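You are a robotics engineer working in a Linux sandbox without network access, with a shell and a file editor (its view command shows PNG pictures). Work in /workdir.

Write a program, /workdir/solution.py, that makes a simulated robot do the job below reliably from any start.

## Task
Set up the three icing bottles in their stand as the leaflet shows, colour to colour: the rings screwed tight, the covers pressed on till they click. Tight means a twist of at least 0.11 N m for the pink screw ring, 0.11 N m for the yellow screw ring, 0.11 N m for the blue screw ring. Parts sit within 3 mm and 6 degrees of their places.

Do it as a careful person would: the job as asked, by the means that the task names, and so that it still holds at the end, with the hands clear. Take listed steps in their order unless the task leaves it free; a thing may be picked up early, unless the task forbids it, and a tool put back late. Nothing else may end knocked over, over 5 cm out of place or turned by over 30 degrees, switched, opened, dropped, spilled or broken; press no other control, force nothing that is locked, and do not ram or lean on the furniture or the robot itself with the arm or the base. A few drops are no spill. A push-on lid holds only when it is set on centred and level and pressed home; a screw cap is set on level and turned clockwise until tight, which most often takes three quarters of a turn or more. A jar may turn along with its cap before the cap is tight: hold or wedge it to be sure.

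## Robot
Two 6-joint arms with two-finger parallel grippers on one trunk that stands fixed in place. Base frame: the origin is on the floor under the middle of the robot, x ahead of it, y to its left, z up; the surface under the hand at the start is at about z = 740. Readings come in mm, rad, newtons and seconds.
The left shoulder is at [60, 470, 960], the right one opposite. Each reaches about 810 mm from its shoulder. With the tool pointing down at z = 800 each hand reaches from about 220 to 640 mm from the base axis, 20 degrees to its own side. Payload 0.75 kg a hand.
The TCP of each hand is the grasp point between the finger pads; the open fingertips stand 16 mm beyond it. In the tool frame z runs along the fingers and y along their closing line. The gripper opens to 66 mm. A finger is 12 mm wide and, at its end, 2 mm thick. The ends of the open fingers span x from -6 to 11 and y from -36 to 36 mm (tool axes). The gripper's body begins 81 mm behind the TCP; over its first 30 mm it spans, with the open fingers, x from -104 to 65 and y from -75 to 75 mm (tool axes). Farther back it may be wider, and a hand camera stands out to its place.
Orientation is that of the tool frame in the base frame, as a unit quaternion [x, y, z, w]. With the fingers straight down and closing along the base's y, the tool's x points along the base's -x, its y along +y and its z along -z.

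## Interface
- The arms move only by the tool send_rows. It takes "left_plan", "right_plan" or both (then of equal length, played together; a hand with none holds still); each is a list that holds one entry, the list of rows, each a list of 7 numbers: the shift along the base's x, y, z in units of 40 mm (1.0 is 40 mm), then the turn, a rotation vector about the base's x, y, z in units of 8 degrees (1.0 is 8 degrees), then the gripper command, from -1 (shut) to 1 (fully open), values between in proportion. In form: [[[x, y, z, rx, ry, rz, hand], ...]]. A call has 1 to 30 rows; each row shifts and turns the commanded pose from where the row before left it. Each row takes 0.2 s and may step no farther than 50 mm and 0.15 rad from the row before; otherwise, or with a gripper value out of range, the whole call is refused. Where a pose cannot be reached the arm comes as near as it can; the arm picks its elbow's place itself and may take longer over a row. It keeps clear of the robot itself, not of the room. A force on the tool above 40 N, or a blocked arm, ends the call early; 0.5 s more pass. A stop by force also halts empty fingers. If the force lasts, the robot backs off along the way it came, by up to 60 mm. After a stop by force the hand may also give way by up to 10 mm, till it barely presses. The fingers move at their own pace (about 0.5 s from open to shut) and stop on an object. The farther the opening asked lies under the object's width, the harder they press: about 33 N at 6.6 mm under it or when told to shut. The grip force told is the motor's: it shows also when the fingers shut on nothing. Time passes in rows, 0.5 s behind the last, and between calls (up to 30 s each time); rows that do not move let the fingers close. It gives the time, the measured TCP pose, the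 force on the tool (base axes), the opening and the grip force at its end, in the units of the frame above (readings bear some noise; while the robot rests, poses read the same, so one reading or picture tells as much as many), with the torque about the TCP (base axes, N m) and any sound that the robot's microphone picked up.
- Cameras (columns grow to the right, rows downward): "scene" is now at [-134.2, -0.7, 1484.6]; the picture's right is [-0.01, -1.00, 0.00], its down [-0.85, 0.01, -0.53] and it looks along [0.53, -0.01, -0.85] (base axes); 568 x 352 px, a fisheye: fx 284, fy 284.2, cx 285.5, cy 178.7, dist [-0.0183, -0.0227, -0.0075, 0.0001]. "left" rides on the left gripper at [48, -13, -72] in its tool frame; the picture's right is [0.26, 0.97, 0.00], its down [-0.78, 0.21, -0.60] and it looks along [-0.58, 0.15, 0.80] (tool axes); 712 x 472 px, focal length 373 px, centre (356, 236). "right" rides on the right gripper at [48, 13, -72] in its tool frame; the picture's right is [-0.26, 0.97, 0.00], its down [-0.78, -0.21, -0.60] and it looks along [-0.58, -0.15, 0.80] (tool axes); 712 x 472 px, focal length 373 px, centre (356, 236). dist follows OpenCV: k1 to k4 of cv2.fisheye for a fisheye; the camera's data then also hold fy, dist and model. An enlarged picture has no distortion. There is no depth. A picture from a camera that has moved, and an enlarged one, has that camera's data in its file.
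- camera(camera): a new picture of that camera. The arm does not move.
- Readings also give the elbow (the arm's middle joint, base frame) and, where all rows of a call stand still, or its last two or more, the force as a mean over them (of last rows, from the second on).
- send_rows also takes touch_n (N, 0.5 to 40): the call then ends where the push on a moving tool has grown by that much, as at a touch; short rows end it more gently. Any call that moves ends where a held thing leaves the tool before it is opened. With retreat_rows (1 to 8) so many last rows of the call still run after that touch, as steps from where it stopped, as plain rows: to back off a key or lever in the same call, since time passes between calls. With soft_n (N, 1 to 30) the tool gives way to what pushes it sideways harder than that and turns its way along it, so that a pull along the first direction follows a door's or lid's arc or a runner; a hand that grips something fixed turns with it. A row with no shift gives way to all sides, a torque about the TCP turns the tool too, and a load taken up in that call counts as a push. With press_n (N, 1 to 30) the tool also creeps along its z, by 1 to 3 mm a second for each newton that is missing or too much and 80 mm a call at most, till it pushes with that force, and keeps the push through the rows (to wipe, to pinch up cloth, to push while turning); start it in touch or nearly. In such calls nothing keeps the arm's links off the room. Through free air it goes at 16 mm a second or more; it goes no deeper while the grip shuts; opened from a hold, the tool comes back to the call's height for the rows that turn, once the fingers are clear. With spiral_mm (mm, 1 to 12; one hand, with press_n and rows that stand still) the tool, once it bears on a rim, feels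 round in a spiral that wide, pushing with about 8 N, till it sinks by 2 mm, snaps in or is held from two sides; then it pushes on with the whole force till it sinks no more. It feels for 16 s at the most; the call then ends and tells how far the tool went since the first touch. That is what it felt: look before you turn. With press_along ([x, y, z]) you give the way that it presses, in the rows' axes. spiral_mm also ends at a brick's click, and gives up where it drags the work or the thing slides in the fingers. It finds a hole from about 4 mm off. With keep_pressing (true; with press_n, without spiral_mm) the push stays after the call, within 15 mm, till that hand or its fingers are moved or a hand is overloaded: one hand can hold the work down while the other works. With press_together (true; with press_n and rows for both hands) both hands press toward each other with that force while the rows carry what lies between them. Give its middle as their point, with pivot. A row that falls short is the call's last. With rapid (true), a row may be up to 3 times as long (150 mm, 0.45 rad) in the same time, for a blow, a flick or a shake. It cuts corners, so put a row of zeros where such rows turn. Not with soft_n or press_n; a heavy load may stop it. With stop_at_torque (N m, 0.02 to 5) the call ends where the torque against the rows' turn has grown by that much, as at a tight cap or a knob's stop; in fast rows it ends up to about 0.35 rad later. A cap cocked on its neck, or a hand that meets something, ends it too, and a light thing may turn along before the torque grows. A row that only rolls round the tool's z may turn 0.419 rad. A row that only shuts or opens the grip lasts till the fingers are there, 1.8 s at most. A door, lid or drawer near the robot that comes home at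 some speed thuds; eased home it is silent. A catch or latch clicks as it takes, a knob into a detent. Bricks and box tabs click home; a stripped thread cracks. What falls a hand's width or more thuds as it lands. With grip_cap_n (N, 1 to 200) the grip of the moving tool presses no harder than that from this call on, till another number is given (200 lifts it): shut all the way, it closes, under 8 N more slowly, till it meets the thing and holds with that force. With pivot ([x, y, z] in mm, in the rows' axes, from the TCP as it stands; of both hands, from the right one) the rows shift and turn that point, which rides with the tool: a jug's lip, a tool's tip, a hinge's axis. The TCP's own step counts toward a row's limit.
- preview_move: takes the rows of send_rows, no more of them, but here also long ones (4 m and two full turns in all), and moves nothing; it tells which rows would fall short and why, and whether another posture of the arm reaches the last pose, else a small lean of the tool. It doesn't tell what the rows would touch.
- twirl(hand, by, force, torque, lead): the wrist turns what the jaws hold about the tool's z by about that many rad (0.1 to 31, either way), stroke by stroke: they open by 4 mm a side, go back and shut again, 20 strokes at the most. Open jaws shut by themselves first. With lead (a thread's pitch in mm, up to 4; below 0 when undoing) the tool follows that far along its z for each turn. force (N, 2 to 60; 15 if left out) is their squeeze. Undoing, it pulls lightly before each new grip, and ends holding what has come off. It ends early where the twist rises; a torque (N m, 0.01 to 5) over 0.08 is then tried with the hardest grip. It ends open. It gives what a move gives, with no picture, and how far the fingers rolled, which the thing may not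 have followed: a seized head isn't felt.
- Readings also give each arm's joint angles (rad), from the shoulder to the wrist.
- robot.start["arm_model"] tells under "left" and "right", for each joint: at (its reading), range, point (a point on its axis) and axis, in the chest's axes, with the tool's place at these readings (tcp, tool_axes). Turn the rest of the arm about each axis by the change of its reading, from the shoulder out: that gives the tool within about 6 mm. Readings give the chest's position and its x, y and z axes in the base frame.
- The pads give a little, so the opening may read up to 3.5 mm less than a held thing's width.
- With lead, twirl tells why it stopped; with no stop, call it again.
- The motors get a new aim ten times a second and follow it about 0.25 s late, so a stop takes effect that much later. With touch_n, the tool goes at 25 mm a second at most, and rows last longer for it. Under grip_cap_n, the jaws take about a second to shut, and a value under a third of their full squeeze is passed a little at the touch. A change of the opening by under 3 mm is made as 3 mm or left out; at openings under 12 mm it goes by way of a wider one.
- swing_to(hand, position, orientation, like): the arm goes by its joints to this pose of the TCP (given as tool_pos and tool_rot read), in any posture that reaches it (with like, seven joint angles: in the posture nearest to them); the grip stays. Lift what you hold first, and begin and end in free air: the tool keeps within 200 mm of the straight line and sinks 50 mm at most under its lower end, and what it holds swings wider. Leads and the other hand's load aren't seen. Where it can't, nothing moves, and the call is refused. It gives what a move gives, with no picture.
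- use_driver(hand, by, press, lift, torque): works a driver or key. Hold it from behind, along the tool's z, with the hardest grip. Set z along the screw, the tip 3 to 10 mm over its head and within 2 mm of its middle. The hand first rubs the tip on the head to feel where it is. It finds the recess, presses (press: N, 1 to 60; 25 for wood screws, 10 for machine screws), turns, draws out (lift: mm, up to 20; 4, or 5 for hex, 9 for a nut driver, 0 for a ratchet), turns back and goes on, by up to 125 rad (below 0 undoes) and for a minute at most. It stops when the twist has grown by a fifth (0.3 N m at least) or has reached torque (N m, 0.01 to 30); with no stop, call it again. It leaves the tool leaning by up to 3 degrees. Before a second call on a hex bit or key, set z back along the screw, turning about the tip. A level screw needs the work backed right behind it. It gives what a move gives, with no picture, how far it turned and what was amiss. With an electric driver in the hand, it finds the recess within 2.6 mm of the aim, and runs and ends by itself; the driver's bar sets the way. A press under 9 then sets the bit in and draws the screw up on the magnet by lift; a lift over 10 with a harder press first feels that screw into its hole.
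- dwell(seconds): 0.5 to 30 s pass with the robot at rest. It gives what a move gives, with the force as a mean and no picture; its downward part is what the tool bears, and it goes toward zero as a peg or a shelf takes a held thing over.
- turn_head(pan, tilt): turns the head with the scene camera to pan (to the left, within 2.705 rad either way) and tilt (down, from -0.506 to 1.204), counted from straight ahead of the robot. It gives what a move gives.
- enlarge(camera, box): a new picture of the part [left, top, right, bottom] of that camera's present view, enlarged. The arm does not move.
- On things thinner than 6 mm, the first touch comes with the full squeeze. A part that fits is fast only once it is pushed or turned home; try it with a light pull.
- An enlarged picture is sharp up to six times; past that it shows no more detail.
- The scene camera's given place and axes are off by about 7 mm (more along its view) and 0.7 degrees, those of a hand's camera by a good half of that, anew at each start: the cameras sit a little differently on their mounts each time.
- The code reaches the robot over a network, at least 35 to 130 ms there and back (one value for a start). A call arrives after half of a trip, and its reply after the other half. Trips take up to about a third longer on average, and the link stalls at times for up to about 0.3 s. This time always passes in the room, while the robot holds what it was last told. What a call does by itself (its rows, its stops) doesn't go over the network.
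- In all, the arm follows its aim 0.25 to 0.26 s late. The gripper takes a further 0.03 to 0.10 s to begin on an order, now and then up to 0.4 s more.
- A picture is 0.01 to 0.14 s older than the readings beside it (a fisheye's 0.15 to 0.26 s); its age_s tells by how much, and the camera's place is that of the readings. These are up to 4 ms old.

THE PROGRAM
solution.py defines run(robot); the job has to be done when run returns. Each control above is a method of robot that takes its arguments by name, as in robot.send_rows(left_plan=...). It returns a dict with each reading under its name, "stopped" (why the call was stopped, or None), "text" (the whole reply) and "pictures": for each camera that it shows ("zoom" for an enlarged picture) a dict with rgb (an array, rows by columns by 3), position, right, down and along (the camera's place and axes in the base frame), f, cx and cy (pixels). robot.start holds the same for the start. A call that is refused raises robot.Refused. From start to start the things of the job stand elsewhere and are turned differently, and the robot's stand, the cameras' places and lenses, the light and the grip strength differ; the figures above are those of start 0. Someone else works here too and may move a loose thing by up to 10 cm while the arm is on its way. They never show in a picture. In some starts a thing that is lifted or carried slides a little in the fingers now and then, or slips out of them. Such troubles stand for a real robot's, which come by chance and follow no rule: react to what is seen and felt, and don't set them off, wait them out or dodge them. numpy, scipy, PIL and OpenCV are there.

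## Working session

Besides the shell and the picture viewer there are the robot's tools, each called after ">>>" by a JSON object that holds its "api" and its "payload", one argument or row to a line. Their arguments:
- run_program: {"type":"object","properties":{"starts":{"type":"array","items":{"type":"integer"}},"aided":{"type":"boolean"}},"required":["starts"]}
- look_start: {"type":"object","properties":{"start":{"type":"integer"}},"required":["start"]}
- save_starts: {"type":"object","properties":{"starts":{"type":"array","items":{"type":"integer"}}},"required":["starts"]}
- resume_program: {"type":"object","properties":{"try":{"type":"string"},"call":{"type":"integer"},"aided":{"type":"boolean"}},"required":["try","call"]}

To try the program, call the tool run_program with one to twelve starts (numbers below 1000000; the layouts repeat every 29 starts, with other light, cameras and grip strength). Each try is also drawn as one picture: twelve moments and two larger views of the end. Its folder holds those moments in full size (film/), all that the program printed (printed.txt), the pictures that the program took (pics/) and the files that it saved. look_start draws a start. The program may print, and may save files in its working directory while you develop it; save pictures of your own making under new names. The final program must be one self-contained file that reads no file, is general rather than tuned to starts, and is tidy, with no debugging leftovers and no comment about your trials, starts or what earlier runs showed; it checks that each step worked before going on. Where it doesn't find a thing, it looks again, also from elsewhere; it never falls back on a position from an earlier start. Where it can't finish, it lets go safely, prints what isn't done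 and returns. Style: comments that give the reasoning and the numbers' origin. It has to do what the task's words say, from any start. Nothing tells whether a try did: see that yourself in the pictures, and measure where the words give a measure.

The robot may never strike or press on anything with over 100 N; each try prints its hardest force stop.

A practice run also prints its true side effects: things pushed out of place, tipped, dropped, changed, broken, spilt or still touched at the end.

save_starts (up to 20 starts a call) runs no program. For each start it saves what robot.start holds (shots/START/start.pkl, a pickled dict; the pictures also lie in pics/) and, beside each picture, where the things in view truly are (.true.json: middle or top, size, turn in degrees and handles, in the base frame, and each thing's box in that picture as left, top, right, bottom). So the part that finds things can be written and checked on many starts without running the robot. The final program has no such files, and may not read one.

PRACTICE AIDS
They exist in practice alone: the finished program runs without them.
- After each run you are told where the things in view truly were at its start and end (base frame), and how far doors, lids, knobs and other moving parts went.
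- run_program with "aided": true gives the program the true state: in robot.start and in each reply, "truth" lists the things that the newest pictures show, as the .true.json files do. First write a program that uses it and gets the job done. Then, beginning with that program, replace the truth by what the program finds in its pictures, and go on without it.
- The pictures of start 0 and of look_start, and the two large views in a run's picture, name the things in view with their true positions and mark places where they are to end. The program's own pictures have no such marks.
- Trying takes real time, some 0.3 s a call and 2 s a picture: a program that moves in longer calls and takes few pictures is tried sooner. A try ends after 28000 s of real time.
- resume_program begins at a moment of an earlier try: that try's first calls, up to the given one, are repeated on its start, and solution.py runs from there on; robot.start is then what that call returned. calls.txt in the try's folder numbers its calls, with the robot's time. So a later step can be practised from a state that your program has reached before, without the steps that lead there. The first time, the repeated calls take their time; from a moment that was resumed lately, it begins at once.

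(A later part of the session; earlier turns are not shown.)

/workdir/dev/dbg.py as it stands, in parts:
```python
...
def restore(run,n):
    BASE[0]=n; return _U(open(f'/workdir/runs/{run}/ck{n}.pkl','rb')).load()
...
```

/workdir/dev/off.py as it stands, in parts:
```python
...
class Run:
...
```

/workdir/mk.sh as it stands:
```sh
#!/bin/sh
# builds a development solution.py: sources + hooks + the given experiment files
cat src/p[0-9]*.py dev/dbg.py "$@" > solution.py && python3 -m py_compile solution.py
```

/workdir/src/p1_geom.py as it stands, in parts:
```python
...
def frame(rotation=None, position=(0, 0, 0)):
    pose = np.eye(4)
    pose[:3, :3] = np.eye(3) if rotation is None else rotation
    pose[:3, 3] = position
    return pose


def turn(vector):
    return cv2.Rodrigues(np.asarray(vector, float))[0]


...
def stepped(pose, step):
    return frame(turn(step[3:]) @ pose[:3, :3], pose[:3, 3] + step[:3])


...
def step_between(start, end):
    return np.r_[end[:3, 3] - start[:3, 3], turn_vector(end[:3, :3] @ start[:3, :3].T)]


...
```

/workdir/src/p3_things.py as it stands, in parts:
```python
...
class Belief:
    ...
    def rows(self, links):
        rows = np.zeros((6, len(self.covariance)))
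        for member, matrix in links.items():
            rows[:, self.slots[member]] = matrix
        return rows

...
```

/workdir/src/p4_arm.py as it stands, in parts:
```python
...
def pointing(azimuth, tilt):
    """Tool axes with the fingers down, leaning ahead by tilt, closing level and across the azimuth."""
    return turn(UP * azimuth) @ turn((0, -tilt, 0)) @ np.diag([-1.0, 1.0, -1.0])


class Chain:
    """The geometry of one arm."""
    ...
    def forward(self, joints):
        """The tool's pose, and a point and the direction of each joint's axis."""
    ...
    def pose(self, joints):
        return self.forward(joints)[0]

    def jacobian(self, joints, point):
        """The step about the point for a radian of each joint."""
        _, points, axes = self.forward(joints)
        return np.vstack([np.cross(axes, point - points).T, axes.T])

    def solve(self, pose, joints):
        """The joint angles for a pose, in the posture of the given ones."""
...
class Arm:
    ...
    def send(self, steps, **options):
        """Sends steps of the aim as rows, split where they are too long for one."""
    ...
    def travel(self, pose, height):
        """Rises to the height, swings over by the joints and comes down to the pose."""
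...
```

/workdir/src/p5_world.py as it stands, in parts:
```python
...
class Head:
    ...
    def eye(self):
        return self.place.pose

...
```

```bash
cd /workdir && sed -n '/placed blue/,$p' runs/011_start0/log.txt | grep -v 'sight \(blue\|yellow\)' | cut -c1-190 | sed 's/  */ /g' | sed 's/ w \[[^]]*\]//; s/ off .*//' | head -90
```

```text
[150 199s] CHECKPOINT 150 placed blue bottle
[151 205s] move left 26 at [494.75 484.7 801.77] err [-5.45 -4.72 0.6 ] dq [ -1 -6 8 35 18 -16] F [0.3, 1.1, 1.7] op 37.2 
[152 205s] sight coupler sup 0.85 len 175 chi 0.3 miss [ 0.45 -0.18 0.37] [-0.03 -0.01 3.99] -> [498.52 489.19 746.99]
[152 205s] sight coupler sup 0.85 len 170 chi 0.4 miss [0.44 0.2 0.25] [-0.09 -0.12 0.86] -> [491.25 419.66 746.98]
[152 205s] look left [494.78 484.25 800.75]
[153 206s] move left 1 at [497.05 489.1 799.43] err [-3.06 -0.18 -2.31] dq [ 2 1 8 -6 -1 1] F [-5.1, 0.9, 2.5] op 37.2 
[154 207s] move left 1 at [502.46 489.6 801.44] err [2.32 0.36 0.18] dq [ -1 5 -10 1 4 -5] F [-3.8, -0.1, 1.0] op 37.2 
[155 208s] move left 1 at [501.13 489.56 801.14] err [0.83 0.31 0.2 ] dq [-1 1 -3 0 1 5] F [-0.2, 0.3, 1.1] op 37.2 
[156 210s] move left 3 at [499.19 489.21 778.19] err [-1.03 -0.02 0.02] dq [ 2 -3 5 -6 -3 3] F [1.7, -0.2, 2.1] op 37.2 
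[157 210s] move left 1 at [499.17 489. 776.57] err [-0.98 -0.2 -1.81] dq [ 1 3 2 -3 -2 6] F [-1.6, 0.6, 2.1] op 37.2 
[158 211s] move left 1 at [499.24 489.25 776.87] err [-0.98 0.05 -1.1 ] dq [-3 2 1 8 1 -7] F [-4.9, -0.3, 0.8] op 37.2 
[159 212s] move left 1 at [499.62 490.06 777.45] err [-0.65 0.82 -0.5 ] dq [ 0 0 2 -5 -1 7] F [-3.2, 0.0, 0.6] op 37.2 
[160 213s] move left 1 at [499.81 488.94 777.39] err [-0.46 -0.28 -0.64] dq [ 1 1 1 -2 -1 2] F [-3.5, -0.8, 1.6] op 37.2 
[161 213s] sight coupler sup 0.85 len 171 chi 0.0 miss [-0.1 0.05 0.1 ] [-0.04 -0.12 -0.62] -> [498.05 489.15 746.99]
[161 213s] sight coupler sup 0.86 len 74 chi 0.1 miss [-0.01 -0.01 -0.07] [-0.04 0.01 1.42] -> [491.25 419.67 746.97]
[161 213s] look left [500.13 488.5 777.21]
[162 214s] grip 0 -> 14.2 32.6 F [-4.2, -0.3, 2.5] at [500.72 488.84 778.13] 
[163 216s] move left 5 at [505.64 489.03 820.53] err [4.92 0.19 7.41] dq [ -1 -12 -8 2 -1 0] F [-1.3, -0.1, -3.6] op 14.2 
[164 216s] sight coupler HELD sup 0.69 len 119 chi 3.9 miss [0.2 0.68 0.56] [ 2.32 0.48 -0.02] -> [ 4.45 0.39 30.54]
[164 216s] sight coupler NONE
[164 216s] sight coupler NONE
[164 216s] look left [505.6 488.59 820.49]
[164 216s] TRUTH white coupler [503.0, 488.0, 802.0] yaw -96.0 tilt 3 [789.0, 814.0] 
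[164 216s] TRUTH white coupler [490.0, 419.0, 759.0] yaw -96.0 tilt 0 [747.0, 771.0] 
[164 216s] held [ 4.45 0.39 30.54]
[165 220s] move left 15 at [516.57 204.17 875.45] err [ 1.87 4.27 -5.45] dq [-11 12 -3 7 2 -11] F [1.5, -0.4, 2.4] op 14.1 
[166 220s] sight coupler HELD sup 0.73 len 121 chi 2.5 miss [-0.03 -0.38 -0.98] [-0.15 -0.09 -0.15] -> [ 4.54 0.22 30.87]
[166 220s] sight stand sup 0.78 len 382 chi 2.0 miss [ 0.01 0.4 -0.1 ] [-0.14 0.32 -0.12] -> [525.8 107.03 740.03]
[166 220s] look left [515.99 203.41 874.87]
[166 220s] TRUTH pink icing bottle [536.0, 186.0, 795.0] yaw -98.0 tilt 0 [754.0, 836.0] 
[166 220s] TRUTH white coupler [514.0, 204.0, 854.0] yaw -131.0 tilt 1 [842.0, 867.0] 
[167 221s] move left 3 at [539.7 186.95 876.85] err [ 0.74 1.24 -4.4 ] dq [-2 11 -5 -3 2 4] F [-7.1, 4.7, -0.6] op 14.1 
[168 222s] move left 1 at [542.14 183.21 881.4 ] err [ 3.18 -2.51 9.15] dq [ 2 -9 -13 -3 1 2] F [8.8, -5.7, -0.1] op 14.1 
[169 222s] sight coupler HELD sup 0.66 len 121 chi 1.0 miss [ 0.14 -0.29 -0.66] [-0.18 0.02 -0.04] -> [ 4.51 0.16 31.02]
[169 222s] sight pink bottle sup 0.75 len 262 chi 1.5 miss [-0.55 0.49 0.69] [ 0.23 -0.07 -0.56] -> [536.55 186.63 754.24]
[169 222s] sight stand sup 0.83 len 218 chi 0.5 miss [-0.14 0.38 -0.22] [0.12 0.19 0.01] -> [525.81 107.11 740.01]
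[169 222s] look left [541.5 182.42 881.37]
[170 223s] move left 1 at [536.02 187.04 868.82] err [-2.66 1.28 -2.84] dq [ 0 -5 19 2 -8 -3] F [-0.3, 0.2, 3.9] op 14.1 
[171 224s] move left 1 at [537.77 186.12 868.25] err [-0.84 0.26 -3.28] dq [ 0 5 2 1 -1 -4] F [-7.1, 2.8, 0.7] op 14.1 
[172 225s] move left 1 at [541.99 185.62 875.97] err [ 3.33 -0.21 4.48] dq [ 0 2 -19 -8 9 -4] F [1.0, -1.0, -2.2] op 14.1 
[173 226s] move left 1 at [538.66 186.73 868.44] err [-0.13 1.04 -3.16] dq [-1 4 3 -1 -2 1] F [1.3, -0.4, 0.4] op 14.1 
[174 227s] move left 1 at [537.41 184.8 872.5 ] err [-1.36 -0.92 0.98] dq [ 2 -3 3 3 1 2] F [5.7, -2.3, -2.2] op 14.1 
[175 228s] move left 1 at [538.29 185.82 873.24] err [-0.4 0.02 1.6 ] dq [ 0 -1 -4 0 7 2] F [1.6, -0.5, -2.4] op 14.1 
[176 228s] sight coupler HELD sup 0.66 len 121 chi 0.6 miss [ 0.09 -0.23 -0.35] [-0.26 -0.09 -0.02] -> [ 4.47 0.12 31.08]
[176 228s] sight pink bottle sup 0.77 len 217 chi 1.1 miss [0.26 0.04 0.77] [-0.02 -0.33 -0.35] -> [536.6 186.47 754.38]
[176 228s] sight stand sup 0.73 len 254 chi 0.6 miss [-0. 0.12 -0.03] [-0.01 0.25 -0.01] -> [525.83 107.14 740.01]
[176 228s] look left [537.91 185.43 872.99]
[176 228s] TRUTH pink icing bottle [536.0, 186.0, 795.0] yaw -98.0 tilt 0 [754.0, 836.0] 
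[176 228s] TRUTH white coupler [536.0, 186.0, 852.0] yaw -131.0 tilt 1 [840.0, 865.0] 
[176 228s] held [ 4.47 0.12 31.08] at [535.74 186.35 841.68] seat [536.57 186.75 826.39]
[176 228s] CHECKPOINT 176 above coupler
[177 229s] move left 4 at [538.9 186.27 859.61] err [ 0.17 0.51 -3.93] dq [ 0 4 6 -4 -9 6] F [-1.3, 1.0, 1.8] op 14.1 
[177 229s] foot z [0.24 0.55 1.9 ]
[178 230s] move left 1 at [539.08 186.03 858.76] err [0.34 0.27 1.22] dq [-1 -1 -3 0 4 -2] F [0.0, 0.0, 3.3] op 14.1 
[178 230s] foot z [0.4 0.25 1.05]
[179 232s] move left 3 at [540.15 185.34 858.44] err [ 1.42 -0.43 5.9 ] dq [-1 -7 -8 0 7 -2] F [2.4, 0.5, 15.4] op 14.1 
[179 232s] foot z [ 1.67 -0.57 0.71]
[180 233s] move left 4 at [540.62 185.09 858.53] err [ 1.88 -0.67 10.99] dq [ -1 -25 11 0 -12 -2] F [-4.7, 4.2, 18.2] op 14.1 
[180 233s] foot z [ 2.64 -1.1 0.77]
[181 233s] sight coupler HELD sup 0.65 len 105 chi 2.3 miss [-0.49 0.2 -0.03] [0.78 1.47 0.01] -> [ 4.55 0.11 31.07]
[181 233s] sight pink bottle sup 0.87 len 182 chi 5.9 miss [-0.52 -0.06 0.39] [ 0.66 1.31 -0.25] -> [536.58 186.41 754.46]
[181 233s] sight stand sup 0.71 len 226 chi 4.5 miss [ 0.41 0.31 -0.13] [ 0.13 0.14 -0.38] -> [525.96 107.16 740.01]
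[181 233s] look left [540.12 184.68 858.28]
[181 233s] TRUTH pink icing bottle [536.0, 186.0, 795.0] yaw -98.0 tilt 2 [754.0, 837.0] 
[181 233s] TRUTH white coupler [538.0, 185.0, 838.0] yaw -131.0 tilt 2 [826.0, 851.0] 
[182 234s] move left 1 at [540.61 185.13 858.49] err [0.5 0.45 0.11] dq [-1 1 -1 0 1 -1] F [-5.8, 4.3, 17.4] op 14.1 
[183 235s] grip 27.6 -> 27.1 0.1 F [2.1, -1.0, 2.6] at [536.69 187.37 840.39] 
[184 236s] move left 3 at [539.61 185.24 865.39] err [ 2.93 -2.13 5. ] dq [ 1 0 -17 0 5 -1] F [-0.4, -0.4, -3.4] op 27.1 
[185 236s] sight pink bottle sup 0.80 len 221 chi 2.0 miss [-0.88 0.12 0.29] [ 0.04 -0.26 -0.13] -> [536.38 186.39 754.51]
[185 236s] sight coupler sup 0.72 len 172 chi 9.5 miss [-3.01 0.77 -0.11] [0.38 0.58 0.03] -> [537.71 186.06 825.93]
[185 236s] sight stand sup 0.81 len 283 chi 1.9 miss [0.52 0.07 0.09] [0.1 0.07 0.15] -> [526.68 107.09 740.03]
[185 236s] look left [539.97 184.72 865.65]
[185 236s] TRUTH pink icing bottle [535.0, 186.0, 795.0] yaw -98.0 tilt 0 [754.0, 836.0] 
[185 236s] TRUTH white coupler [536.0, 186.0, 838.0] yaw -132.0 tilt 0 [826.0, 850.0] 
[185 236s] now [537.62 186.05 825.84]
[185 236s] CHECKPOINT 185 placed coupler
[186 241s] move left 19 at [492.78 420.62 806.89] err [0.46 0.79 5.56] dq [ 1 -13 0 -12 10 10] F [1.2, 0.0, 1.7] op 37.1 
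[187 241s] sight coupler sup 0.88 len 172 chi 0.2 miss [ 0.28 -0.06 0.57] [-0.03 -0.1 -0.62] -> [492.27 419.85 746.98]
[187 241s] sight coupler sup 0.88 len 143 chi 0.4 miss [0.19 0.4 0.46] [-0.04 -0.07 -0.09] -> [484.98 350.14 747.02]
[187 241s] look left [492.55 420.28 806.21]
[188 242s] move left 1 at [492.83 419.5 802.43] err [ 0.5 -0.19 0.98] dq [-1 -3 2 3 -4 3] F [1.1, 0.1, 2.2] op 37.1 
[189 244s] move left 4 at [489.64 419.54 777.16] err [-2.72 -0.19 -1.18] dq [ 2 -1 7 -2 -1 9] F [0.1, 0.2, 2.0] op 37.1 
[190 245s] move left 1 at [490.02 419.87 776.51] err [-2.29 0.15 -1.94] dq [ -2 2 4 11 0 -16] F [-1.5, 0.0, 1.8] op 37.1 
[191 246s] move left 1 at [490.33 420.15 776.6 ] err [-2.04 0.39 -1.56] dq [ 0 1 5 0 -2 -6] F [-4.4, -0.1, 0.0] op 37.1 
[192 247s] move left 1 at [492.13 420.43 777.73] err [-0.25 0.67 -0.41] dq [ 0 0 1 -5 -2 9] F [-4.2, 0.3, 1.1] op 37.1 
[193 248s] move left 1 at [492.91 419. 778.53] err [ 0.53 -0.72 0.34] dq [ 2 1 -3 -2 2 8] F [-4.8, 0.0, 0.6] op 37.1 
[194 248s] move left 1 at [492.99 419.17 778.54] err [ 0.6 -0.54 0.29] dq [ 1 0 -2 -1 0 5] F [0.0, 0.4, 2.0] op 37.1 
[195 249s] move left 1 at [492.72 419.17 778.33] err [ 0.32 -0.54 0.09] dq [ 1 1 -1 0 1 -4] F [1.3, 0.6, 1.1] op 37.1 
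[196 249s] sight coupler sup 0.85 len 167 chi 0.3 miss [-0.05 -0.18 0.37] [-0.07 -0.15 -0.95] -> [491.92 419.71 746.99]
[196 249s] sight coupler sup 0.85 len 66 chi 0.1 miss [-0.16 0.15 0.16] [ 0. 0.02 -1.6 ] -> [484.98 350.12 747.03]
```

```bash
cd /workdir && cat > dev/dyn.py <<'E'
exec(open('dev/off.py').read())
def track(run,hand):
    r=Run(run); ch=Chain(r.start,hand); 
    def meas(rep):
        joints=np.array(rep[hand+'_joint angles'])[Chain.JOINTS]
        read=frame(Rotation.from_quat(rep[hand+'_tool_rot']).as_matrix(),rep[hand+'_tool_pos']); pose=ch.pose(joints)
        w=1/np.array([.12,.12,.12,.0012,.0012,.0012]); rows=ch.jacobian(joints,pose[:3,3])*w[:,None]
        return joints+np.linalg.solve(rows.T@rows+np.eye(6)/.0006**2,rows.T@(step_between(pose,read)*w))
    q=meas(r.start); aim=ch.pose(q); qa=q.copy(); out=[]
    for i,(n,k,rep) in enumerate(r.calls):
        if n!='send_rows' or hand+'_plan' not in k: continue
        path=[qa]
        for row in k[hand+'_plan'][0]:
            aim=stepped(aim,np.r_[np.array(row[:3])*40,np.radians(np.array(row[3:6])*8)]); qa=ch.solve(aim,qa); path.append(qa)
        q0=q; q=meas(rep); J=ch.jacobian(q,ch.pose(q)[:3,3])
        tau=J.T@np.r_[np.array(rep[hand+'_force'])/1000,rep[hand+'_moment']]
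        out.append(dict(i=i+1,path=np.array(path),q0=q0,q=q,qa=qa,tau=tau,rep=rep,k=k,pos=ch.pose(q)[:3,3]))
    return out
E
cat > tmp/d1.py <<'E'
exec(open('dev/dyn.py').read())
import matplotlib
E
cat > tmp/d1.py <<'E'
exec(open('dev/dyn.py').read())
o=track('011_start0','left')
for d in o:
    if 48<d['i']<76 or 150<d['i']<179: print(d['i'],len(d['path'])-1,'daim',np.round((d['qa']-d['path'][0])*1e3).astype(int),'dq',np.round((d['q']-d['q0'])*1e3).astype(int),'lag',np.round((d['qa']-d['q'])*1e3).astype(int),'tau',d['tau'], 'reach' in d['rep']['text'] or '')
E
python3 tmp/d1.py | sed 's/  */ /g'
```

```text
49 21 daim [ 232 1140 -1157 -44 56 128] dq [ 236 1119 -1120 -44 29 127] lag [ 10 17 -12 -20 -10 10] tau [ 0.16 -0.48 0.88 0.07 1.14 -0.01] 
51 1 daim [ 0 -59 -23 11 16 5] dq [ 2 -10 -26 7 9 0] lag [ 9 -33 -9 -16 -3 16] tau [-0.51 1.3 0.46 -0.18 -0.29 0.01] 
52 1 daim [ -5 -1 -15 0 19 4] dq [ -1 -4 -14 2 19 4] lag [ 5 -30 -10 -18 -4 16] tau [ 0.11 1.74 1.12 -0.01 0.11 -0.03] 
53 1 daim [ -1 0 15 -6 -11 0] dq [-1 0 -1 -3 2 3] lag [ 5 -30 6 -21 -17 13] tau [-0.08 0.31 -1.05 0.03 -1.14 0.03] 
54 1 daim [ 0 0 14 0 -10 0] dq [ -1 -1 20 0 -19 2] lag [ 6 -29 0 -21 -8 11] tau [-0.19 -0.24 -2.01 -0.02 -1.72 -0.01] 
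55 7 daim [ 5 90 81 0 -135 -4] dq [ 3 40 92 -2 -133 0] lag [ 8 20 -11 -19 -10 8] tau [-0.07 -0.94 -0.89 -0. -0.29 -0.01] 
56 1 daim [ -7 0 -9 5 -11 -3] dq [ -5 1 0 3 -21 -7] lag [ 5 20 -20 -18 0 12] tau [-0.26 -0.89 0.01 -0.12 0.48 -0.01] 
57 1 daim [ 5 0 -3 0 10 0] dq [1 0 0 0 5 1] lag [ 9 20 -23 -17 5 10] tau [0.06 0.44 1.4 0.02 0.97 0.01] 
59 1 daim [0 0 0 0 0 0] dq [-1 1 -2 4 6 0] lag [ 10 18 -21 -21 -1 10] tau [ 0.49 -0.19 0.78 0.11 0.8 0.03] 
60 5 daim [ 0 -84 -43 0 83 -2] dq [ 0 -37 -43 0 83 -3] lag [ 10 -29 -20 -21 0 12] tau [ 0.14 1.75 1.01 -0. 0. -0.04] 
62 17 daim [444 -44 154 -18 -56 418] dq [448 -94 148 -26 -57 419] lag [ 6 21 -14 -13 1 11] tau [-0.02 -0.46 -0.59 0.01 -0.2 0.01] 
64 3 daim [ -28 108 -208 25 98 -31] dq [ -21 100 -174 19 78 -15] lag [ -1 29 -48 -7 21 -5] tau [-0.01 1.36 2.68 -0.05 1.8 -0. ] 
65 2 daim [ -1 14 -6 0 -21 -9] dq [ -5 19 -18 4 -7 -14] lag [ 2 23 -36 -11 7 0] tau [0.68 1.45 2.33 0.21 1.57 0. ] 
67 1 daim [ 5 0 5 -5 0 7] dq [ 1 1 0 0 -5 1] lag [ 7 23 -31 -15 12 7] tau [ 0.35 0.28 0.27 0.09 0.15 -0.01] 
68 1 daim [ 2 0 4 -2 10 3] dq [ 4 0 5 -3 2 3] lag [ 5 22 -32 -15 21 7] tau [-0.35 -0.23 -0.6 -0.09 -0.48 0.01] 
69 1 daim [-6 0 -9 0 2 0] dq [-2 2 -8 -1 11 0] lag [ 1 21 -33 -14 11 7] tau [0.21 1.64 2.71 0.07 1.67 0.01] 
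70 1 daim [ 5 0 6 0 -11 0] dq [ 1 1 0 -4 -6 0] lag [ 5 19 -26 -10 6 7] tau [-0.55 -0.49 -0.15 -0.21 0.19 -0.04] 
71 1 daim [1 0 2 5 0 0] dq [ 1 1 12 4 -13 0] lag [ 5 18 -37 -10 20 7] tau [-0.19 -0.63 -1.09 -0.1 -0.67 0.01] 
72 1 daim [ 0 -46 2 0 5 0] dq [ 0 -6 -3 2 11 0] lag [ 5 -21 -31 -12 13 7] tau [-0.17 0.77 -1.3 -0.06 -1.56 -0.02] 
74 4 daim [ -5 52 23 -6 -37 0] dq [ -3 4 16 0 -30 -2] lag [ 3 26 -24 -18 7 10] tau [ 0.29 -2.01 -1.01 0.12 0.18 0.06] 
75 8 daim [ 5 27 26 -3 -49 4] dq [ 3 23 36 -6 -59 2] lag [ 4 30 -35 -14 17 11] tau [-0.34 -3.25 -1.95 0. -0.09 -0. ] 
151 26 daim [-899 -439 954 305 -294 -825] dq [-905 -488 917 331 -253 -853] lag [ 8 32 -14 -28 -13 23] tau [-0.44 -0.65 -0.4 -0.18 0.05 -0.02] 
153 1 daim [ -3 2 -12 -31 -18 10] dq [ 0 4 3 -29 -23 5] lag [ 4 30 -28 -29 -8 28] tau [-0.51 -0.11 1.56 -0.15 1.14 0.03] 
154 1 daim [ 5 0 -8 -5 0 8] dq [ 0 5 -18 -2 4 3] lag [ 9 25 -18 -33 -12 33] tau [-0.03 0.12 1.21 -0.01 0.7 0. ] 
155 1 daim [ 1 0 5 -1 17 5] dq [ 0 1 0 -2 7 11] lag [ 10 24 -13 -32 -2 27] tau [-0.14 -0.6 -0.34 -0.04 -0.12 -0. ] 
156 3 daim [ 1 52 15 -4 -70 3] dq [ 3 44 19 -7 -66 0] lag [ 8 32 -17 -29 -6 30] tau [ 0.07 -1.08 -1.02 0.08 -0.22 0.05] 
157 1 daim [-3 0 -7 6 -3 0] dq [ 0 4 1 0 -4 5] lag [ 4 29 -24 -24 -5 26] tau [-0.26 -0.49 0.29 -0.12 0.42 -0.03] 
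158 1 daim [-1 0 -6 3 11 -6] dq [ -4 1 -4 10 7 -12] lag [ 6 27 -25 -31 0 33] tau [ 0.04 0.38 1.65 -0.01 0.81 -0. ] 
159 1 daim [ 3 0 -4 -6 3 0] dq [ 1 0 -2 -8 2 9] lag [ 9 28 -27 -28 1 23] tau [-0.09 0.4 1.24 0.02 0.71 0.03] 
160 1 daim [ 1 0 -2 4 0 -4] dq [ 3 0 0 0 0 -2] lag [ 8 27 -29 -24 1 21] tau [ 0.32 -0.03 1.1 0.05 0.72 -0.04] 
162 1 daim [0 0 0 0 0 0] dq [ 0 0 -3 0 2 0] lag [ 7 27 -26 -24 -1 21] tau [ 0.07 -0.32 1.15 0. 0.83 -0.02] 
163 5 daim [ 0 -129 -16 2 87 -3] dq [ 0 -87 -21 2 87 0] lag [ 8 -14 -20 -24 -1 18] tau [ 0.05 1.62 1.26 -0.02 0.17 -0.03] 
165 15 daim [ 564 218 -522 23 370 -29] dq [ 562 181 -532 23 380 -23] lag [ 10 22 -10 -24 -11 12] tau [-0.22 -1.26 -1.02 -0.06 -0.2 0.01] 
167 3 daim [ 9 104 -216 -11 103 13] dq [ 10 112 -210 -11 96 16] lag [ 9 14 -16 -25 -4 9] tau [-0.27 0.93 2.28 -0.11 1.59 0.03] 
168 1 daim [ 2 -56 24 7 -32 -9] dq [ 4 -12 8 0 -25 -2] lag [ 7 -31 0 -18 -11 3] tau [ 0.18 -0.59 -2.5 0.07 -1.91 0.04] 
170 1 daim [-5 58 14 1 8 0] dq [-2 5 32 4 -8 -5] lag [ 5 22 -18 -21 5 7] tau [-0.03 -2.03 -1. 0.03 0.12 0.02] 
171 1 daim [ 0 1 -14 0 -11 0] dq [ 0 5 -8 0 -2 -2] lag [ 5 17 -24 -21 -4 9] tau [0.67 0.43 1.94 0.18 1.63 0.01] 
172 1 daim [ 0 -52 -8 -6 10 5] dq [ 0 -1 -24 -9 12 0] lag [ 5 -34 -9 -19 -6 14] tau [ 0.21 1.07 0.28 0.06 -0.29 -0.01] 
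173 1 daim [ 3 57 14 6 5 5] dq [ 0 7 11 5 -1 7] lag [ 9 16 -7 -17 0 13] tau [-0.17 -0.34 -0.48 -0.11 -0.27 -0.01] 
174 1 daim [ 1 -55 -3 1 1 0] dq [ 3 -9 3 4 1 0] lag [ 7 -30 -12 -20 1 13] tau [-0.52 0.62 -1.01 -0.18 -1.26 -0.01] 
175 1 daim [ -5 0 7 -5 -14 0] dq [-2 -1 -1 -2 1 0] lag [ 4 -30 -5 -23 -14 13] tau [-0.26 1.22 0.33 -0.07 -0.26 0.04] 
177 4 daim [ -1 59 16 0 -25 0] dq [ 0 15 19 -4 -35 4] lag [ 3 14 -8 -20 -4 10] tau [-0.07 -0.64 0.1 -0.03 0.5 -0.03] 
178 1 daim [ 0 3 5 4 -10 -10] dq [-1 2 0 3 -2 -9] lag [ 4 16 -3 -19 -11 9] tau [ 0. -1.65 -0.82 -0.05 0.14 0. ] 
```

```bash
cd /workdir && cat > tmp/d1.py <<'E'
exec(open('dev/dyn.py').read())
o=track('011_start0','left'); ch=Chain(Run('011_start0').start,'left')
o=[d for d in o if abs(d['rep']['left_force'][2])<5 and d['i']>8]
for d in o:
    P,pts,ax=ch.forward(d['q']); J=ch.jacobian(d['q'],pts[4]); F=np.array(d['rep']['left_force']); M=np.array(d['rep']['left_moment'])
    d['tau']=np.r_[(J[:3].T@F/1000)[:3],ax[3:]@M]; d['A']=ch.pose(d['qa'])
def lags(x): return np.array([ch.solve(frame(d['A'][:3,:3]@turn(x[3:6]/1000),d['A'][:3,3]+x[:3]),d['qa'])-d['q'] for d in o])*1000
T=np.array([d['tau'] for d in o])
def res(x): return (lags(x)-T*x[6:12]-x[12:18]).ravel()
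s=least_squares(res,np.zeros(18),loss='soft_l1',f_scale=2,diff_step=None,x_scale=1,max_nfev=12,jac=lambda x:np.array([(res(x+np.eye(18)[k]*.3)-res(x))/.3 for k in range(18)]).T)
print(s.x, s.fun.reshape(-1,6).std(0)); L=lags(s.x)-s.x[12:]; print(L.std(0))
for d,l in zip(o,L):
    if 48<d['i']<76 or 163<d['i']<179: print(d['i'],len(d['path'])-1,'daim',np.round((d['qa']-d['path'][0])*1e3).astype(int),'dq',np.round((d['q']-d['q0'])*1e3).astype(int),'lag',np.round(l).astype(int),'K tau',np.round(d['tau']*s.x[6:12]).astype(int))
E
python3 tmp/d1.py | sed 's/  */ /g'
```

```text
[ -0.06 0.17 12.18 17.65 -16.47 331. -1.9 -17.05 -7.8 -26.29 -24.34 3.82 -1.06 -20.42 -7.75 0.34 3.5 -332.61] [2.58 8.24 6.16 3.72 4.86 5.23]
[ 2.61 18.81 8.21 3.82 5.79 5.23]
49 21 daim [ 232 1140 -1157 -44 56 128] dq [ 236 1119 -1120 -44 29 127] lag [ 4 11 4 -1 -9 1] K tau [ 0 28 2 0 -3 0]
51 1 daim [ 0 -59 -23 11 16 5] dq [ 2 -10 -26 7 9 0] lag [ 2 -35 -1 3 0 7] K tau [ 1 -27 -6 0 2 0]
52 1 daim [ -5 -1 -15 0 19 4] dq [ -1 -4 -14 2 19 4] lag [ -1 -31 -2 1 0 8] K tau [ 0 -28 -8 0 4 0]
53 1 daim [ -1 0 15 -6 -11 0] dq [-1 0 -1 -3 2 3] lag [ -1 -32 14 -2 -14 4] K tau [ 0 -25 -1 -1 -2 0]
54 1 daim [ 0 0 14 0 -10 0] dq [ -1 -1 20 0 -19 2] lag [ -1 -31 9 -2 -4 2] K tau [ 0 -25 2 -1 -4 0]
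55 7 daim [ 5 90 81 0 -135 -4] dq [ 3 40 92 -2 -133 0] lag [ 1 11 11 0 -12 -4] K tau [ 0 11 5 0 -3 0]
56 1 daim [ -7 0 -9 5 -11 -3] dq [ -5 1 0 3 -21 -7] lag [-1 11 1 2 -2 0] K tau [ 1 23 4 1 -2 0]
57 1 daim [ 5 0 -3 0 10 0] dq [1 0 0 0 5 1] lag [ 3 11 -1 3 3 -2] K tau [ 0 9 -3 0 4 0]
59 1 daim [0 0 0 0 0 0] dq [-1 1 -2 4 6 0] lag [ 4 10 1 -1 -3 -2] K tau [-1 17 0 1 0 0]
60 5 daim [ 0 -84 -43 0 83 -2] dq [ 0 -37 -43 0 83 -3] lag [ 3 -32 -9 -1 2 1] K tau [ 0 -30 -8 0 3 0]
62 17 daim [444 -44 154 -18 -56 418] dq [448 -94 148 -26 -57 419] lag [ 2 11 9 -1 -7 4] K tau [ 0 4 3 0 -4 0]
64 3 daim [ -28 108 -208 25 98 -31] dq [ -21 100 -174 19 78 -15] lag [ -5 17 -21 5 9 -11] K tau [ 0 7 -7 0 3 0]
65 2 daim [ -1 14 -6 0 -21 -9] dq [ -5 19 -18 4 -7 -14] lag [-2 11 -7 2 -5 -6] K tau [-1 2 -6 0 -3 0]
67 1 daim [ 5 0 5 -5 0 7] dq [ 1 1 0 0 -5 1] lag [ 3 10 -3 -3 0 1] K tau [-1 -2 -1 1 -1 0]
68 1 daim [ 2 0 4 -2 10 3] dq [ 4 0 5 -3 2 3] lag [ 1 10 -3 -2 9 1] K tau [ 1 -4 1 -1 1 0]
69 1 daim [-6 0 -9 0 2 0] dq [-2 2 -8 -1 11 0] lag [-2 9 -4 -2 -1 2] K tau [ 0 0 -8 -1 5 0]
70 1 daim [ 5 0 6 0 -11 0] dq [ 1 1 0 -4 -6 0] lag [ 2 7 2 2 -6 2] K tau [ 1 12 3 0 -4 0]
71 1 daim [1 0 2 5 0 0] dq [ 1 1 12 4 -13 0] lag [ 1 6 -8 3 7 2] K tau [ 0 -1 3 1 -3 0]
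72 1 daim [ 0 -46 2 0 5 0] dq [ 0 -6 -3 2 11 0] lag [ 1 -31 -8 0 4 2] K tau [ 0 -40 -2 0 -3 0]
74 4 daim [ -5 52 23 -6 -37 0] dq [ -3 4 16 0 -30 -2] lag [-1 13 6 -5 -6 4] K tau [-1 37 9 1 -6 0]
165 15 daim [ 564 218 -522 23 370 -29] dq [ 562 181 -532 23 380 -23] lag [ 3 18 0 -3 -6 -1] K tau [ 0 18 6 0 -3 0]
167 3 daim [ 9 104 -216 -11 103 13] dq [ 10 112 -210 -11 96 16] lag [ 3 11 -6 -5 -1 -1] K tau [ 1 11 -5 0 3 0]
168 1 daim [ 2 -56 24 7 -32 -9] dq [ 4 -12 8 0 -25 -2] lag [ 1 -31 6 3 -5 -8] K tau [ -1 -22 5 1 -4 0]
170 1 daim [-5 58 14 1 8 0] dq [-2 5 32 4 -8 -5] lag [-2 18 -6 -1 8 -4] K tau [ 0 37 9 0 -2 0]
171 1 daim [ 0 1 -14 0 -11 0] dq [ 0 5 -8 0 -2 -2] lag [ -2 14 -13 -1 -1 -2] K tau [-1 20 -2 1 -3 0]
172 1 daim [ 0 -52 -8 -6 10 5] dq [ 0 -1 -24 -9 12 0] lag [ -2 -34 -3 2 0 3] K tau [ 0 -23 -4 0 1 0]
173 1 daim [ 3 57 14 6 5 5] dq [ 0 7 11 5 -1 7] lag [ 2 12 6 3 3 2] K tau [0 1 2 2 0 0]
174 1 daim [ 1 -55 -3 1 1 0] dq [ 3 -9 3 4 1 0] lag [ 1 -31 -5 0 5 2] K tau [ 1 -32 -2 0 2 0]
175 1 daim [ -5 0 7 -5 -14 0] dq [-2 -1 -1 -2 1 0] lag [ -3 -31 3 -3 -9 2] K tau [ 0 -25 -5 0 -1 0]
177 4 daim [ -1 59 16 0 -25 0] dq [ 0 15 19 -4 -35 4] lag [-3 10 6 1 -2 -2] K tau [ 0 19 3 0 -5 0]
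178 1 daim [ 0 3 5 4 -10 -10] dq [-1 2 0 3 -2 -9] lag [ -2 12 11 1 -10 -3] K tau [ 0 31 7 2 -4 0]
```

```bash
cd /workdir && cat > dev/e9.py <<'E'
def main(robot):
    w=restore('011_start0',48); arm=w.left
    p=np.array([530,190,900.]); arm.travel(frame(pointing(-.14,0),p),930)
    def go(s,n,rows=1):
        for k in range(n): arm.send([np.r_[np.array(s,float)/rows,0,0,0]]*rows)
    go((0,0,0),6); go((0,0,-1),14); go((0,0,0),3); go((0,0,2),18); go((0,0,-2),18); go((.5,0,0),16); go((-.5,0,0),20); go((0,.5,0),14); go((0,-.5,0),14); go((0,0,-4),8,4); go((0,0,0),3,10)
E
./mk.sh dev/e9.py
```

```text
(no output)
```

>>> {"api": "resume_program", "payload": {
  "try": "011_start0",
  "call": 48
}}

```text
start 0: the program ran to its end; ended at 211 s after 135 calls; force stops 0; side effects: none; picture: runs/012_start0/film.png
truly, at the start (base frame, mm): bottle stand middle [525.0, 107.0, 760.0], turned -98.0 degrees; pink icing bottle middle [605.0, 407.0, 795.0], turned -96.0 degrees; white coupler middle [497.0, 488.0, 759.0], turned -96.0 degrees; silver nozzle middle [473.0, -243.0, 771.0], turned -90.0 degrees; yellow icing bottle middle [598.0, 338.0, 795.0], turned -96.0 degrees; white coupler middle [490.0, 419.0, 759.0], turned -96.0 degrees; gold nozzle middle [473.0, -103.0, 771.0], turned -90.0 degrees; blue icing bottle middle [611.0, 477.0, 795.0], turned -96.0 degrees; white coupler middle [483.0, 349.0, 759.0], turned -96.0 degrees; black nozzle middle [473.0, -173.0, 771.0], turned -90.0 degrees; pink screw ring middle [548.0, -103.0, 767.0], turned 90.0 degrees; pink nozzle cover middle [623.0, -173.0, 772.0], turned 90.0 degrees; yellow screw ring middle [548.0, -173.0, 767.0], turned 90.0 degrees; yellow nozzle cover middle [623.0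, -243.0, 772.0], turned 90.0 degrees; blue screw ring middle [548.0, -243.0, 767.0], turned 90.0 degrees; blue nozzle cover middle [623.0, -103.0, 772.0], turned 90.0 degrees
truly, at the end (base frame, mm): bottle stand middle [525.0, 107.0, 760.0], turned -98.0 degrees; pink icing bottle middle [605.0, 407.0, 795.0], turned -96.0 degrees; white coupler middle [497.0, 488.0, 759.0], turned -96.0 degrees; silver nozzle middle [473.0, -243.0, 771.0], turned -90.0 degrees; yellow icing bottle middle [598.0, 338.0, 795.0], turned -96.0 degrees; white coupler middle [490.0, 419.0, 759.0], turned -96.0 degrees; blue icing bottle middle [611.0, 477.0, 795.0], turned -96.0 degrees; white coupler middle [483.0, 349.0, 759.0], turned -96.0 degrees; black nozzle middle [473.0, -173.0, 771.0], turned -90.0 degrees; pink screw ring middle [548.0, -103.0, 767.0], turned 90.0 degrees; pink nozzle cover middle [623.0, -173.0, 772.0], turned 90.0 degrees; yellow screw ring middle [548.0, -173.0, 767.0], turned 90.0 degrees; yellow nozzle cover middle [623.0, -243.0, 772.0], turned 90.0 degrees; blue screw ring middle [548.0, -243.0, 767.0], turned 90.0 degrees; blue nozzle cover middle [623.0, -103.0, 772.0], turned 90.0 degrees; bottle board middle [550.0, 413.0, 747.0], turned -96.0 degrees
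```

```bash
cd /workdir && cat > tmp/d2.py <<'E'
exec(open('dev/dyn.py').read())
o=track(sys.argv[1],'left'); ch=Chain(Run(sys.argv[1]).start,'left')
qa0=o[0]['qa']; q0=o[0]['q']; p0=o[0]['pos']; a0=ch.pose(qa0)[:3,3]
f=lambda v,k=1:' '.join(f'{x*k:5.1f}' for x in v)
for d in o[int(sys.argv[2]):int(sys.argv[3])]:
    P,pts,ax=ch.forward(d['q']); J=ch.jacobian(d['q'],pts[4]); F=np.array(d['rep']['left_force']); M=np.array(d['rep']['left_moment'])
    tau=np.r_[(J[:3].T@F/1000)[:3],ax[3:]@M]
    print(d['i'],f(ch.pose(d['qa'])[:3,3]-a0),'|',f(d['pos']-p0),'|',f((d['qa']-qa0)[[1,2,4]],1e3),'|',f((d['q']-q0)[[1,2,4]],1e3),'|',f(tau[[1,2,4]]))
E
python3 tmp/d2.py 012_start0 0 62
```

```text
1   0.0   0.0   0.0 |   0.0   0.0   0.0 |   0.0   0.0   0.0 |   0.0   0.0   0.0 |  -0.4  -0.4   0.1
2   0.0   0.0   0.0 |  -0.0   0.0  -0.4 |   0.0   0.0   0.0 |   0.7   0.2  -0.3 |  -1.1  -0.8   0.1
3   0.0   0.0   0.0 |  -0.2  -0.1  -0.8 |   0.0   0.0   0.0 |   0.6   1.5  -1.5 |  -1.1  -0.6   0.1
4   0.0   0.0   0.0 |  -0.2   0.0  -1.0 |   0.0   0.0   0.0 |   0.9   1.8  -1.5 |  -1.2  -0.6   0.2
5   0.0   0.0   0.0 |  -0.1   0.2  -1.3 |   0.0   0.0   0.0 |   1.7   1.3  -1.4 |  -0.3  -0.2   0.1
6   0.0   0.0   0.0 |  -0.3   0.3  -1.6 |   0.0   0.0   0.0 |   1.5   2.7  -1.7 |  -0.8  -0.4   0.1
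7   0.0   0.0   0.0 |  -0.5   0.3  -2.0 |   0.0   0.0   0.0 |   2.0   3.1  -1.7 |  -0.1  -0.1   0.1
8  -0.0   0.0  -1.0 |  -0.2   0.1  -2.3 |   0.7   2.0  -2.7 |   2.5   3.3  -3.9 |  -1.1  -0.6   0.1
9  -0.0   0.0  -2.0 |  -0.1   0.1  -3.9 |   1.5   4.0  -5.5 |   3.1   7.5  -9.8 |  -1.3  -0.9   0.2
10  -0.0   0.0  -3.0 |  -0.2   0.2  -4.3 |   2.2   6.0  -8.2 |   3.5   8.3 -10.3 |  -0.3  -0.3   0.1
11  -0.0   0.0  -4.0 |  -0.0  -0.2  -5.3 |   3.0   7.9 -10.9 |   4.2  10.1 -14.6 |  -0.8  -0.6   0.1
12  -0.0   0.0  -5.0 |  -0.9  -0.7  -7.5 |   3.8   9.8 -13.6 |   5.3  15.4 -19.1 |  -1.0  -0.8   0.2
13  -0.0   0.0  -6.0 |  -1.2  -0.5  -8.8 |   4.6  11.7 -16.3 |   5.6  19.4 -22.4 |  -0.6  -0.5   0.2
14  -0.0   0.0  -7.0 |  -1.4  -0.4  -9.1 |   5.4  13.6 -19.0 |   5.7  20.3 -22.4 |  -0.9  -0.7   0.2
15  -0.0   0.0  -8.0 |  -1.4  -0.9  -9.6 |   6.2  15.5 -21.7 |   5.4  22.3 -26.2 |  -0.5  -0.4   0.1
16  -0.0   0.0  -9.0 |  -1.5  -0.6 -11.3 |   7.0  17.3 -24.3 |   6.7  25.8 -29.8 |  -1.0  -0.2   0.0
17  -0.0   0.0 -10.0 |  -1.1  -0.7 -11.6 |   7.9  19.2 -27.0 |   7.2  25.8 -32.0 |  -0.8  -0.6   0.2
18  -0.0   0.0 -11.0 |  -1.2  -0.8 -13.1 |   8.7  21.0 -29.6 |   9.7  26.4 -33.9 |  -1.2  -0.6   0.2
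19  -0.0   0.0 -12.0 |  -1.5  -0.5 -15.0 |   9.6  22.8 -32.3 |  10.6  31.3 -38.3 |  -0.5  -0.6   0.2
20  -0.0   0.0 -13.0 |  -1.6  -0.5 -15.4 |  10.4  24.5 -34.9 |  11.1  31.5 -38.4 |  -0.7  -0.4   0.1
21  -0.0   0.0 -14.0 |  -1.2  -0.9 -15.5 |  11.3  26.3 -37.6 |  10.4  32.9 -42.5 |  -1.3  -0.8   0.1
22  -0.0   0.0 -14.0 |  -1.3  -0.9 -15.7 |  11.3  26.3 -37.6 |  10.8  33.2 -42.5 |  -1.1  -0.6   0.1
23  -0.0   0.0 -14.0 |  -1.4  -0.9 -16.1 |  11.3  26.3 -37.6 |  11.5  33.3 -42.9 |  -1.2  -0.7   0.1
24  -0.0   0.0 -14.0 |  -1.4  -0.9 -16.4 |  11.3  26.3 -37.6 |  11.8  33.8 -43.5 |  -0.6  -0.3   0.1
25  -0.0   0.0 -12.0 |  -1.5  -0.8 -16.8 |   9.5  22.8 -32.3 |  12.2  34.0 -43.3 |  -1.3  -0.4   0.0
26  -0.0   0.0 -10.0 |  -1.9  -0.6 -16.5 |   7.8  19.2 -27.0 |  12.0  33.7 -40.5 |  -0.3   0.4  -0.2
27  -0.0   0.0  -8.0 |  -2.6  -0.1 -16.7 |   6.2  15.5 -21.7 |  12.5  33.3 -36.1 |   0.4   0.8  -0.2
28  -0.0   0.0  -6.0 |  -2.7   0.1 -15.0 |   4.6  11.8 -16.3 |  12.7  27.6 -28.1 |  -0.5   0.6  -0.2
29  -0.0   0.0  -4.0 |  -3.3   0.1 -14.3 |   3.0   7.9 -10.9 |  12.4  25.7 -22.9 |  -0.1   0.7  -0.2
30  -0.0   0.0  -2.0 |  -2.6  -0.2 -12.1 |   1.5   4.0  -5.5 |  12.6  17.9 -16.8 |   0.2   0.4  -0.1
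31  -0.0   0.0   0.0 |  -3.0   0.2 -12.1 |  -0.0   0.0  -0.0 |  13.0  17.0 -12.8 |   0.5   1.1  -0.2
32  -0.0   0.0   2.0 |  -3.1   0.2 -10.6 |  -1.5  -4.0   5.5 |  12.6  12.6  -6.9 |  -0.3   0.6  -0.1
33  -0.0   0.0   4.0 |  -2.9   0.2  -8.9 |  -2.8  -8.2  11.0 |  12.8   6.7  -0.0 |  -0.1   0.7  -0.2
34  -0.0   0.0   6.0 |  -3.4   0.5  -7.7 |  -4.2 -12.4  16.6 |  12.5   3.4   6.8 |   0.0   0.7  -0.1
35  -0.0   0.0   8.0 |  -3.6   0.7  -7.5 |  -5.5 -16.8  22.2 |  12.2   3.1   8.7 |   0.2   0.6  -0.2
36  -0.0   0.0  10.0 |  -2.8   0.2  -4.6 |  -6.7 -21.2  27.9 |  12.8  -7.8  17.4 |   0.3   0.9  -0.1
37  -0.0   0.0  12.0 |  -2.7   0.1  -3.1 |  -7.9 -25.7  33.6 |  12.8 -12.7  22.6 |   0.6   1.0  -0.1
38  -0.0   0.0  14.0 |  -2.9   0.2  -2.4 |  -9.0 -30.3  39.3 |  12.5 -14.5  26.1 |   0.7   0.7  -0.2
39  -0.0   0.0  16.0 |  -3.1   0.5  -0.6 | -10.1 -35.0  45.1 |  12.2 -20.0  34.6 |   0.5   0.8  -0.2
40  -0.0   0.0  18.0 |  -3.5   0.6   0.3 | -11.2 -39.8  50.9 |  12.4 -23.2  40.2 |   1.0   0.9  -0.2
41  -0.0   0.0  20.0 |  -3.5   0.7   1.5 | -12.2 -44.7  56.8 |  11.6 -25.9  44.1 |   0.5   0.7  -0.1
42  -0.0   0.0  22.0 |  -3.6   0.7   2.9 | -13.1 -49.6  62.7 |  11.3 -30.2  49.8 |   0.7   0.9  -0.2
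43  -0.0   0.0  20.0 |  -3.5   0.5   3.2 | -12.2 -44.7  56.8 |  11.5 -31.6  50.3 |   0.3   0.2   0.1
44  -0.0   0.0  18.0 |  -2.5  -0.0   3.5 | -11.2 -39.8  50.9 |  11.0 -31.7  45.3 |   0.0  -0.7   0.2
45  -0.0   0.0  16.0 |  -2.2  -0.3   3.0 | -10.1 -35.0  45.1 |  10.9 -29.7  40.8 |   0.5  -0.5   0.2
46  -0.0   0.0  14.0 |  -3.0   0.0  -0.8 |  -9.0 -30.3  39.3 |  11.1 -17.3  29.8 |   0.8  -0.4   0.1
47  -0.0   0.0  12.0 |  -2.7  -0.0  -1.0 |  -7.9 -25.7  33.6 |  10.7 -16.0  27.3 |  -0.1  -0.5   0.2
48  -0.0   0.0  10.0 |  -2.3  -0.2  -2.3 |  -6.7 -21.2  27.9 |  11.0 -12.2  20.0 |   0.7  -0.3   0.2
49  -0.0   0.0   8.0 |  -2.0  -0.3  -2.4 |  -5.5 -16.8  22.2 |  10.5 -11.0  17.5 |   0.2  -0.5   0.2
50  -0.0   0.0   6.0 |  -2.1  -0.2  -3.6 |  -4.2 -12.4  16.6 |  10.8  -7.6  13.7 |   0.4  -0.4   0.2
51  -0.0   0.0   4.0 |  -2.2  -0.1  -5.3 |  -2.8  -8.2  11.0 |  10.7  -1.5   6.9 |   0.4  -0.4   0.1
52  -0.0   0.0   2.0 |  -1.8  -0.2  -6.7 |  -1.5  -4.0   5.5 |  10.7   3.1  -0.5 |  -0.5  -0.8   0.2
53  -0.0   0.0   0.0 |  -2.2  -0.1  -8.0 |  -0.0   0.0  -0.0 |  10.2   8.3  -5.2 |  -0.0  -0.4   0.2
54  -0.0   0.0  -2.0 |  -2.0  -0.3  -9.3 |   1.5   4.0  -5.5 |  10.7  11.8 -11.0 |  -0.5  -0.7   0.1
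55  -0.0   0.0  -4.0 |  -2.1  -0.2 -10.9 |   3.0   7.9 -10.9 |  10.7  17.3 -17.3 |  -0.2  -0.7   0.1
56  -0.0   0.0  -6.0 |  -2.1  -0.1 -12.5 |   4.6  11.8 -16.3 |  10.9  22.1 -22.9 |  -0.4  -0.6   0.2
57  -0.0   0.0  -8.0 |  -2.5  -0.1 -14.0 |   6.2  15.5 -21.7 |  10.8  27.5 -28.4 |  -0.9  -0.9   0.1
58  -0.0   0.0 -10.0 |  -2.1  -0.2 -14.6 |   7.8  19.2 -27.0 |  10.6  29.6 -33.0 |  -0.6  -0.4   0.2
59  -0.0   0.0 -12.0 |  -1.6  -0.5 -15.8 |   9.5  22.8 -32.3 |  11.0  33.1 -40.6 |  -0.5  -0.5   0.1
60  -0.0   0.0 -14.0 |  -1.4  -0.6 -16.1 |  11.3  26.3 -37.6 |  11.3  33.5 -42.4 |  -0.5  -0.4   0.2
61   0.5   0.0 -14.0 |  -1.5  -0.6 -16.5 |  13.3  22.5 -35.8 |  11.8  33.8 -42.4 |  -1.0  -0.7   0.1
62   1.0   0.0 -14.0 |  -1.7  -0.5 -17.7 |  15.3  18.7 -34.0 |  14.0  34.1 -42.6 |  -1.1  -0.1   0.0
```

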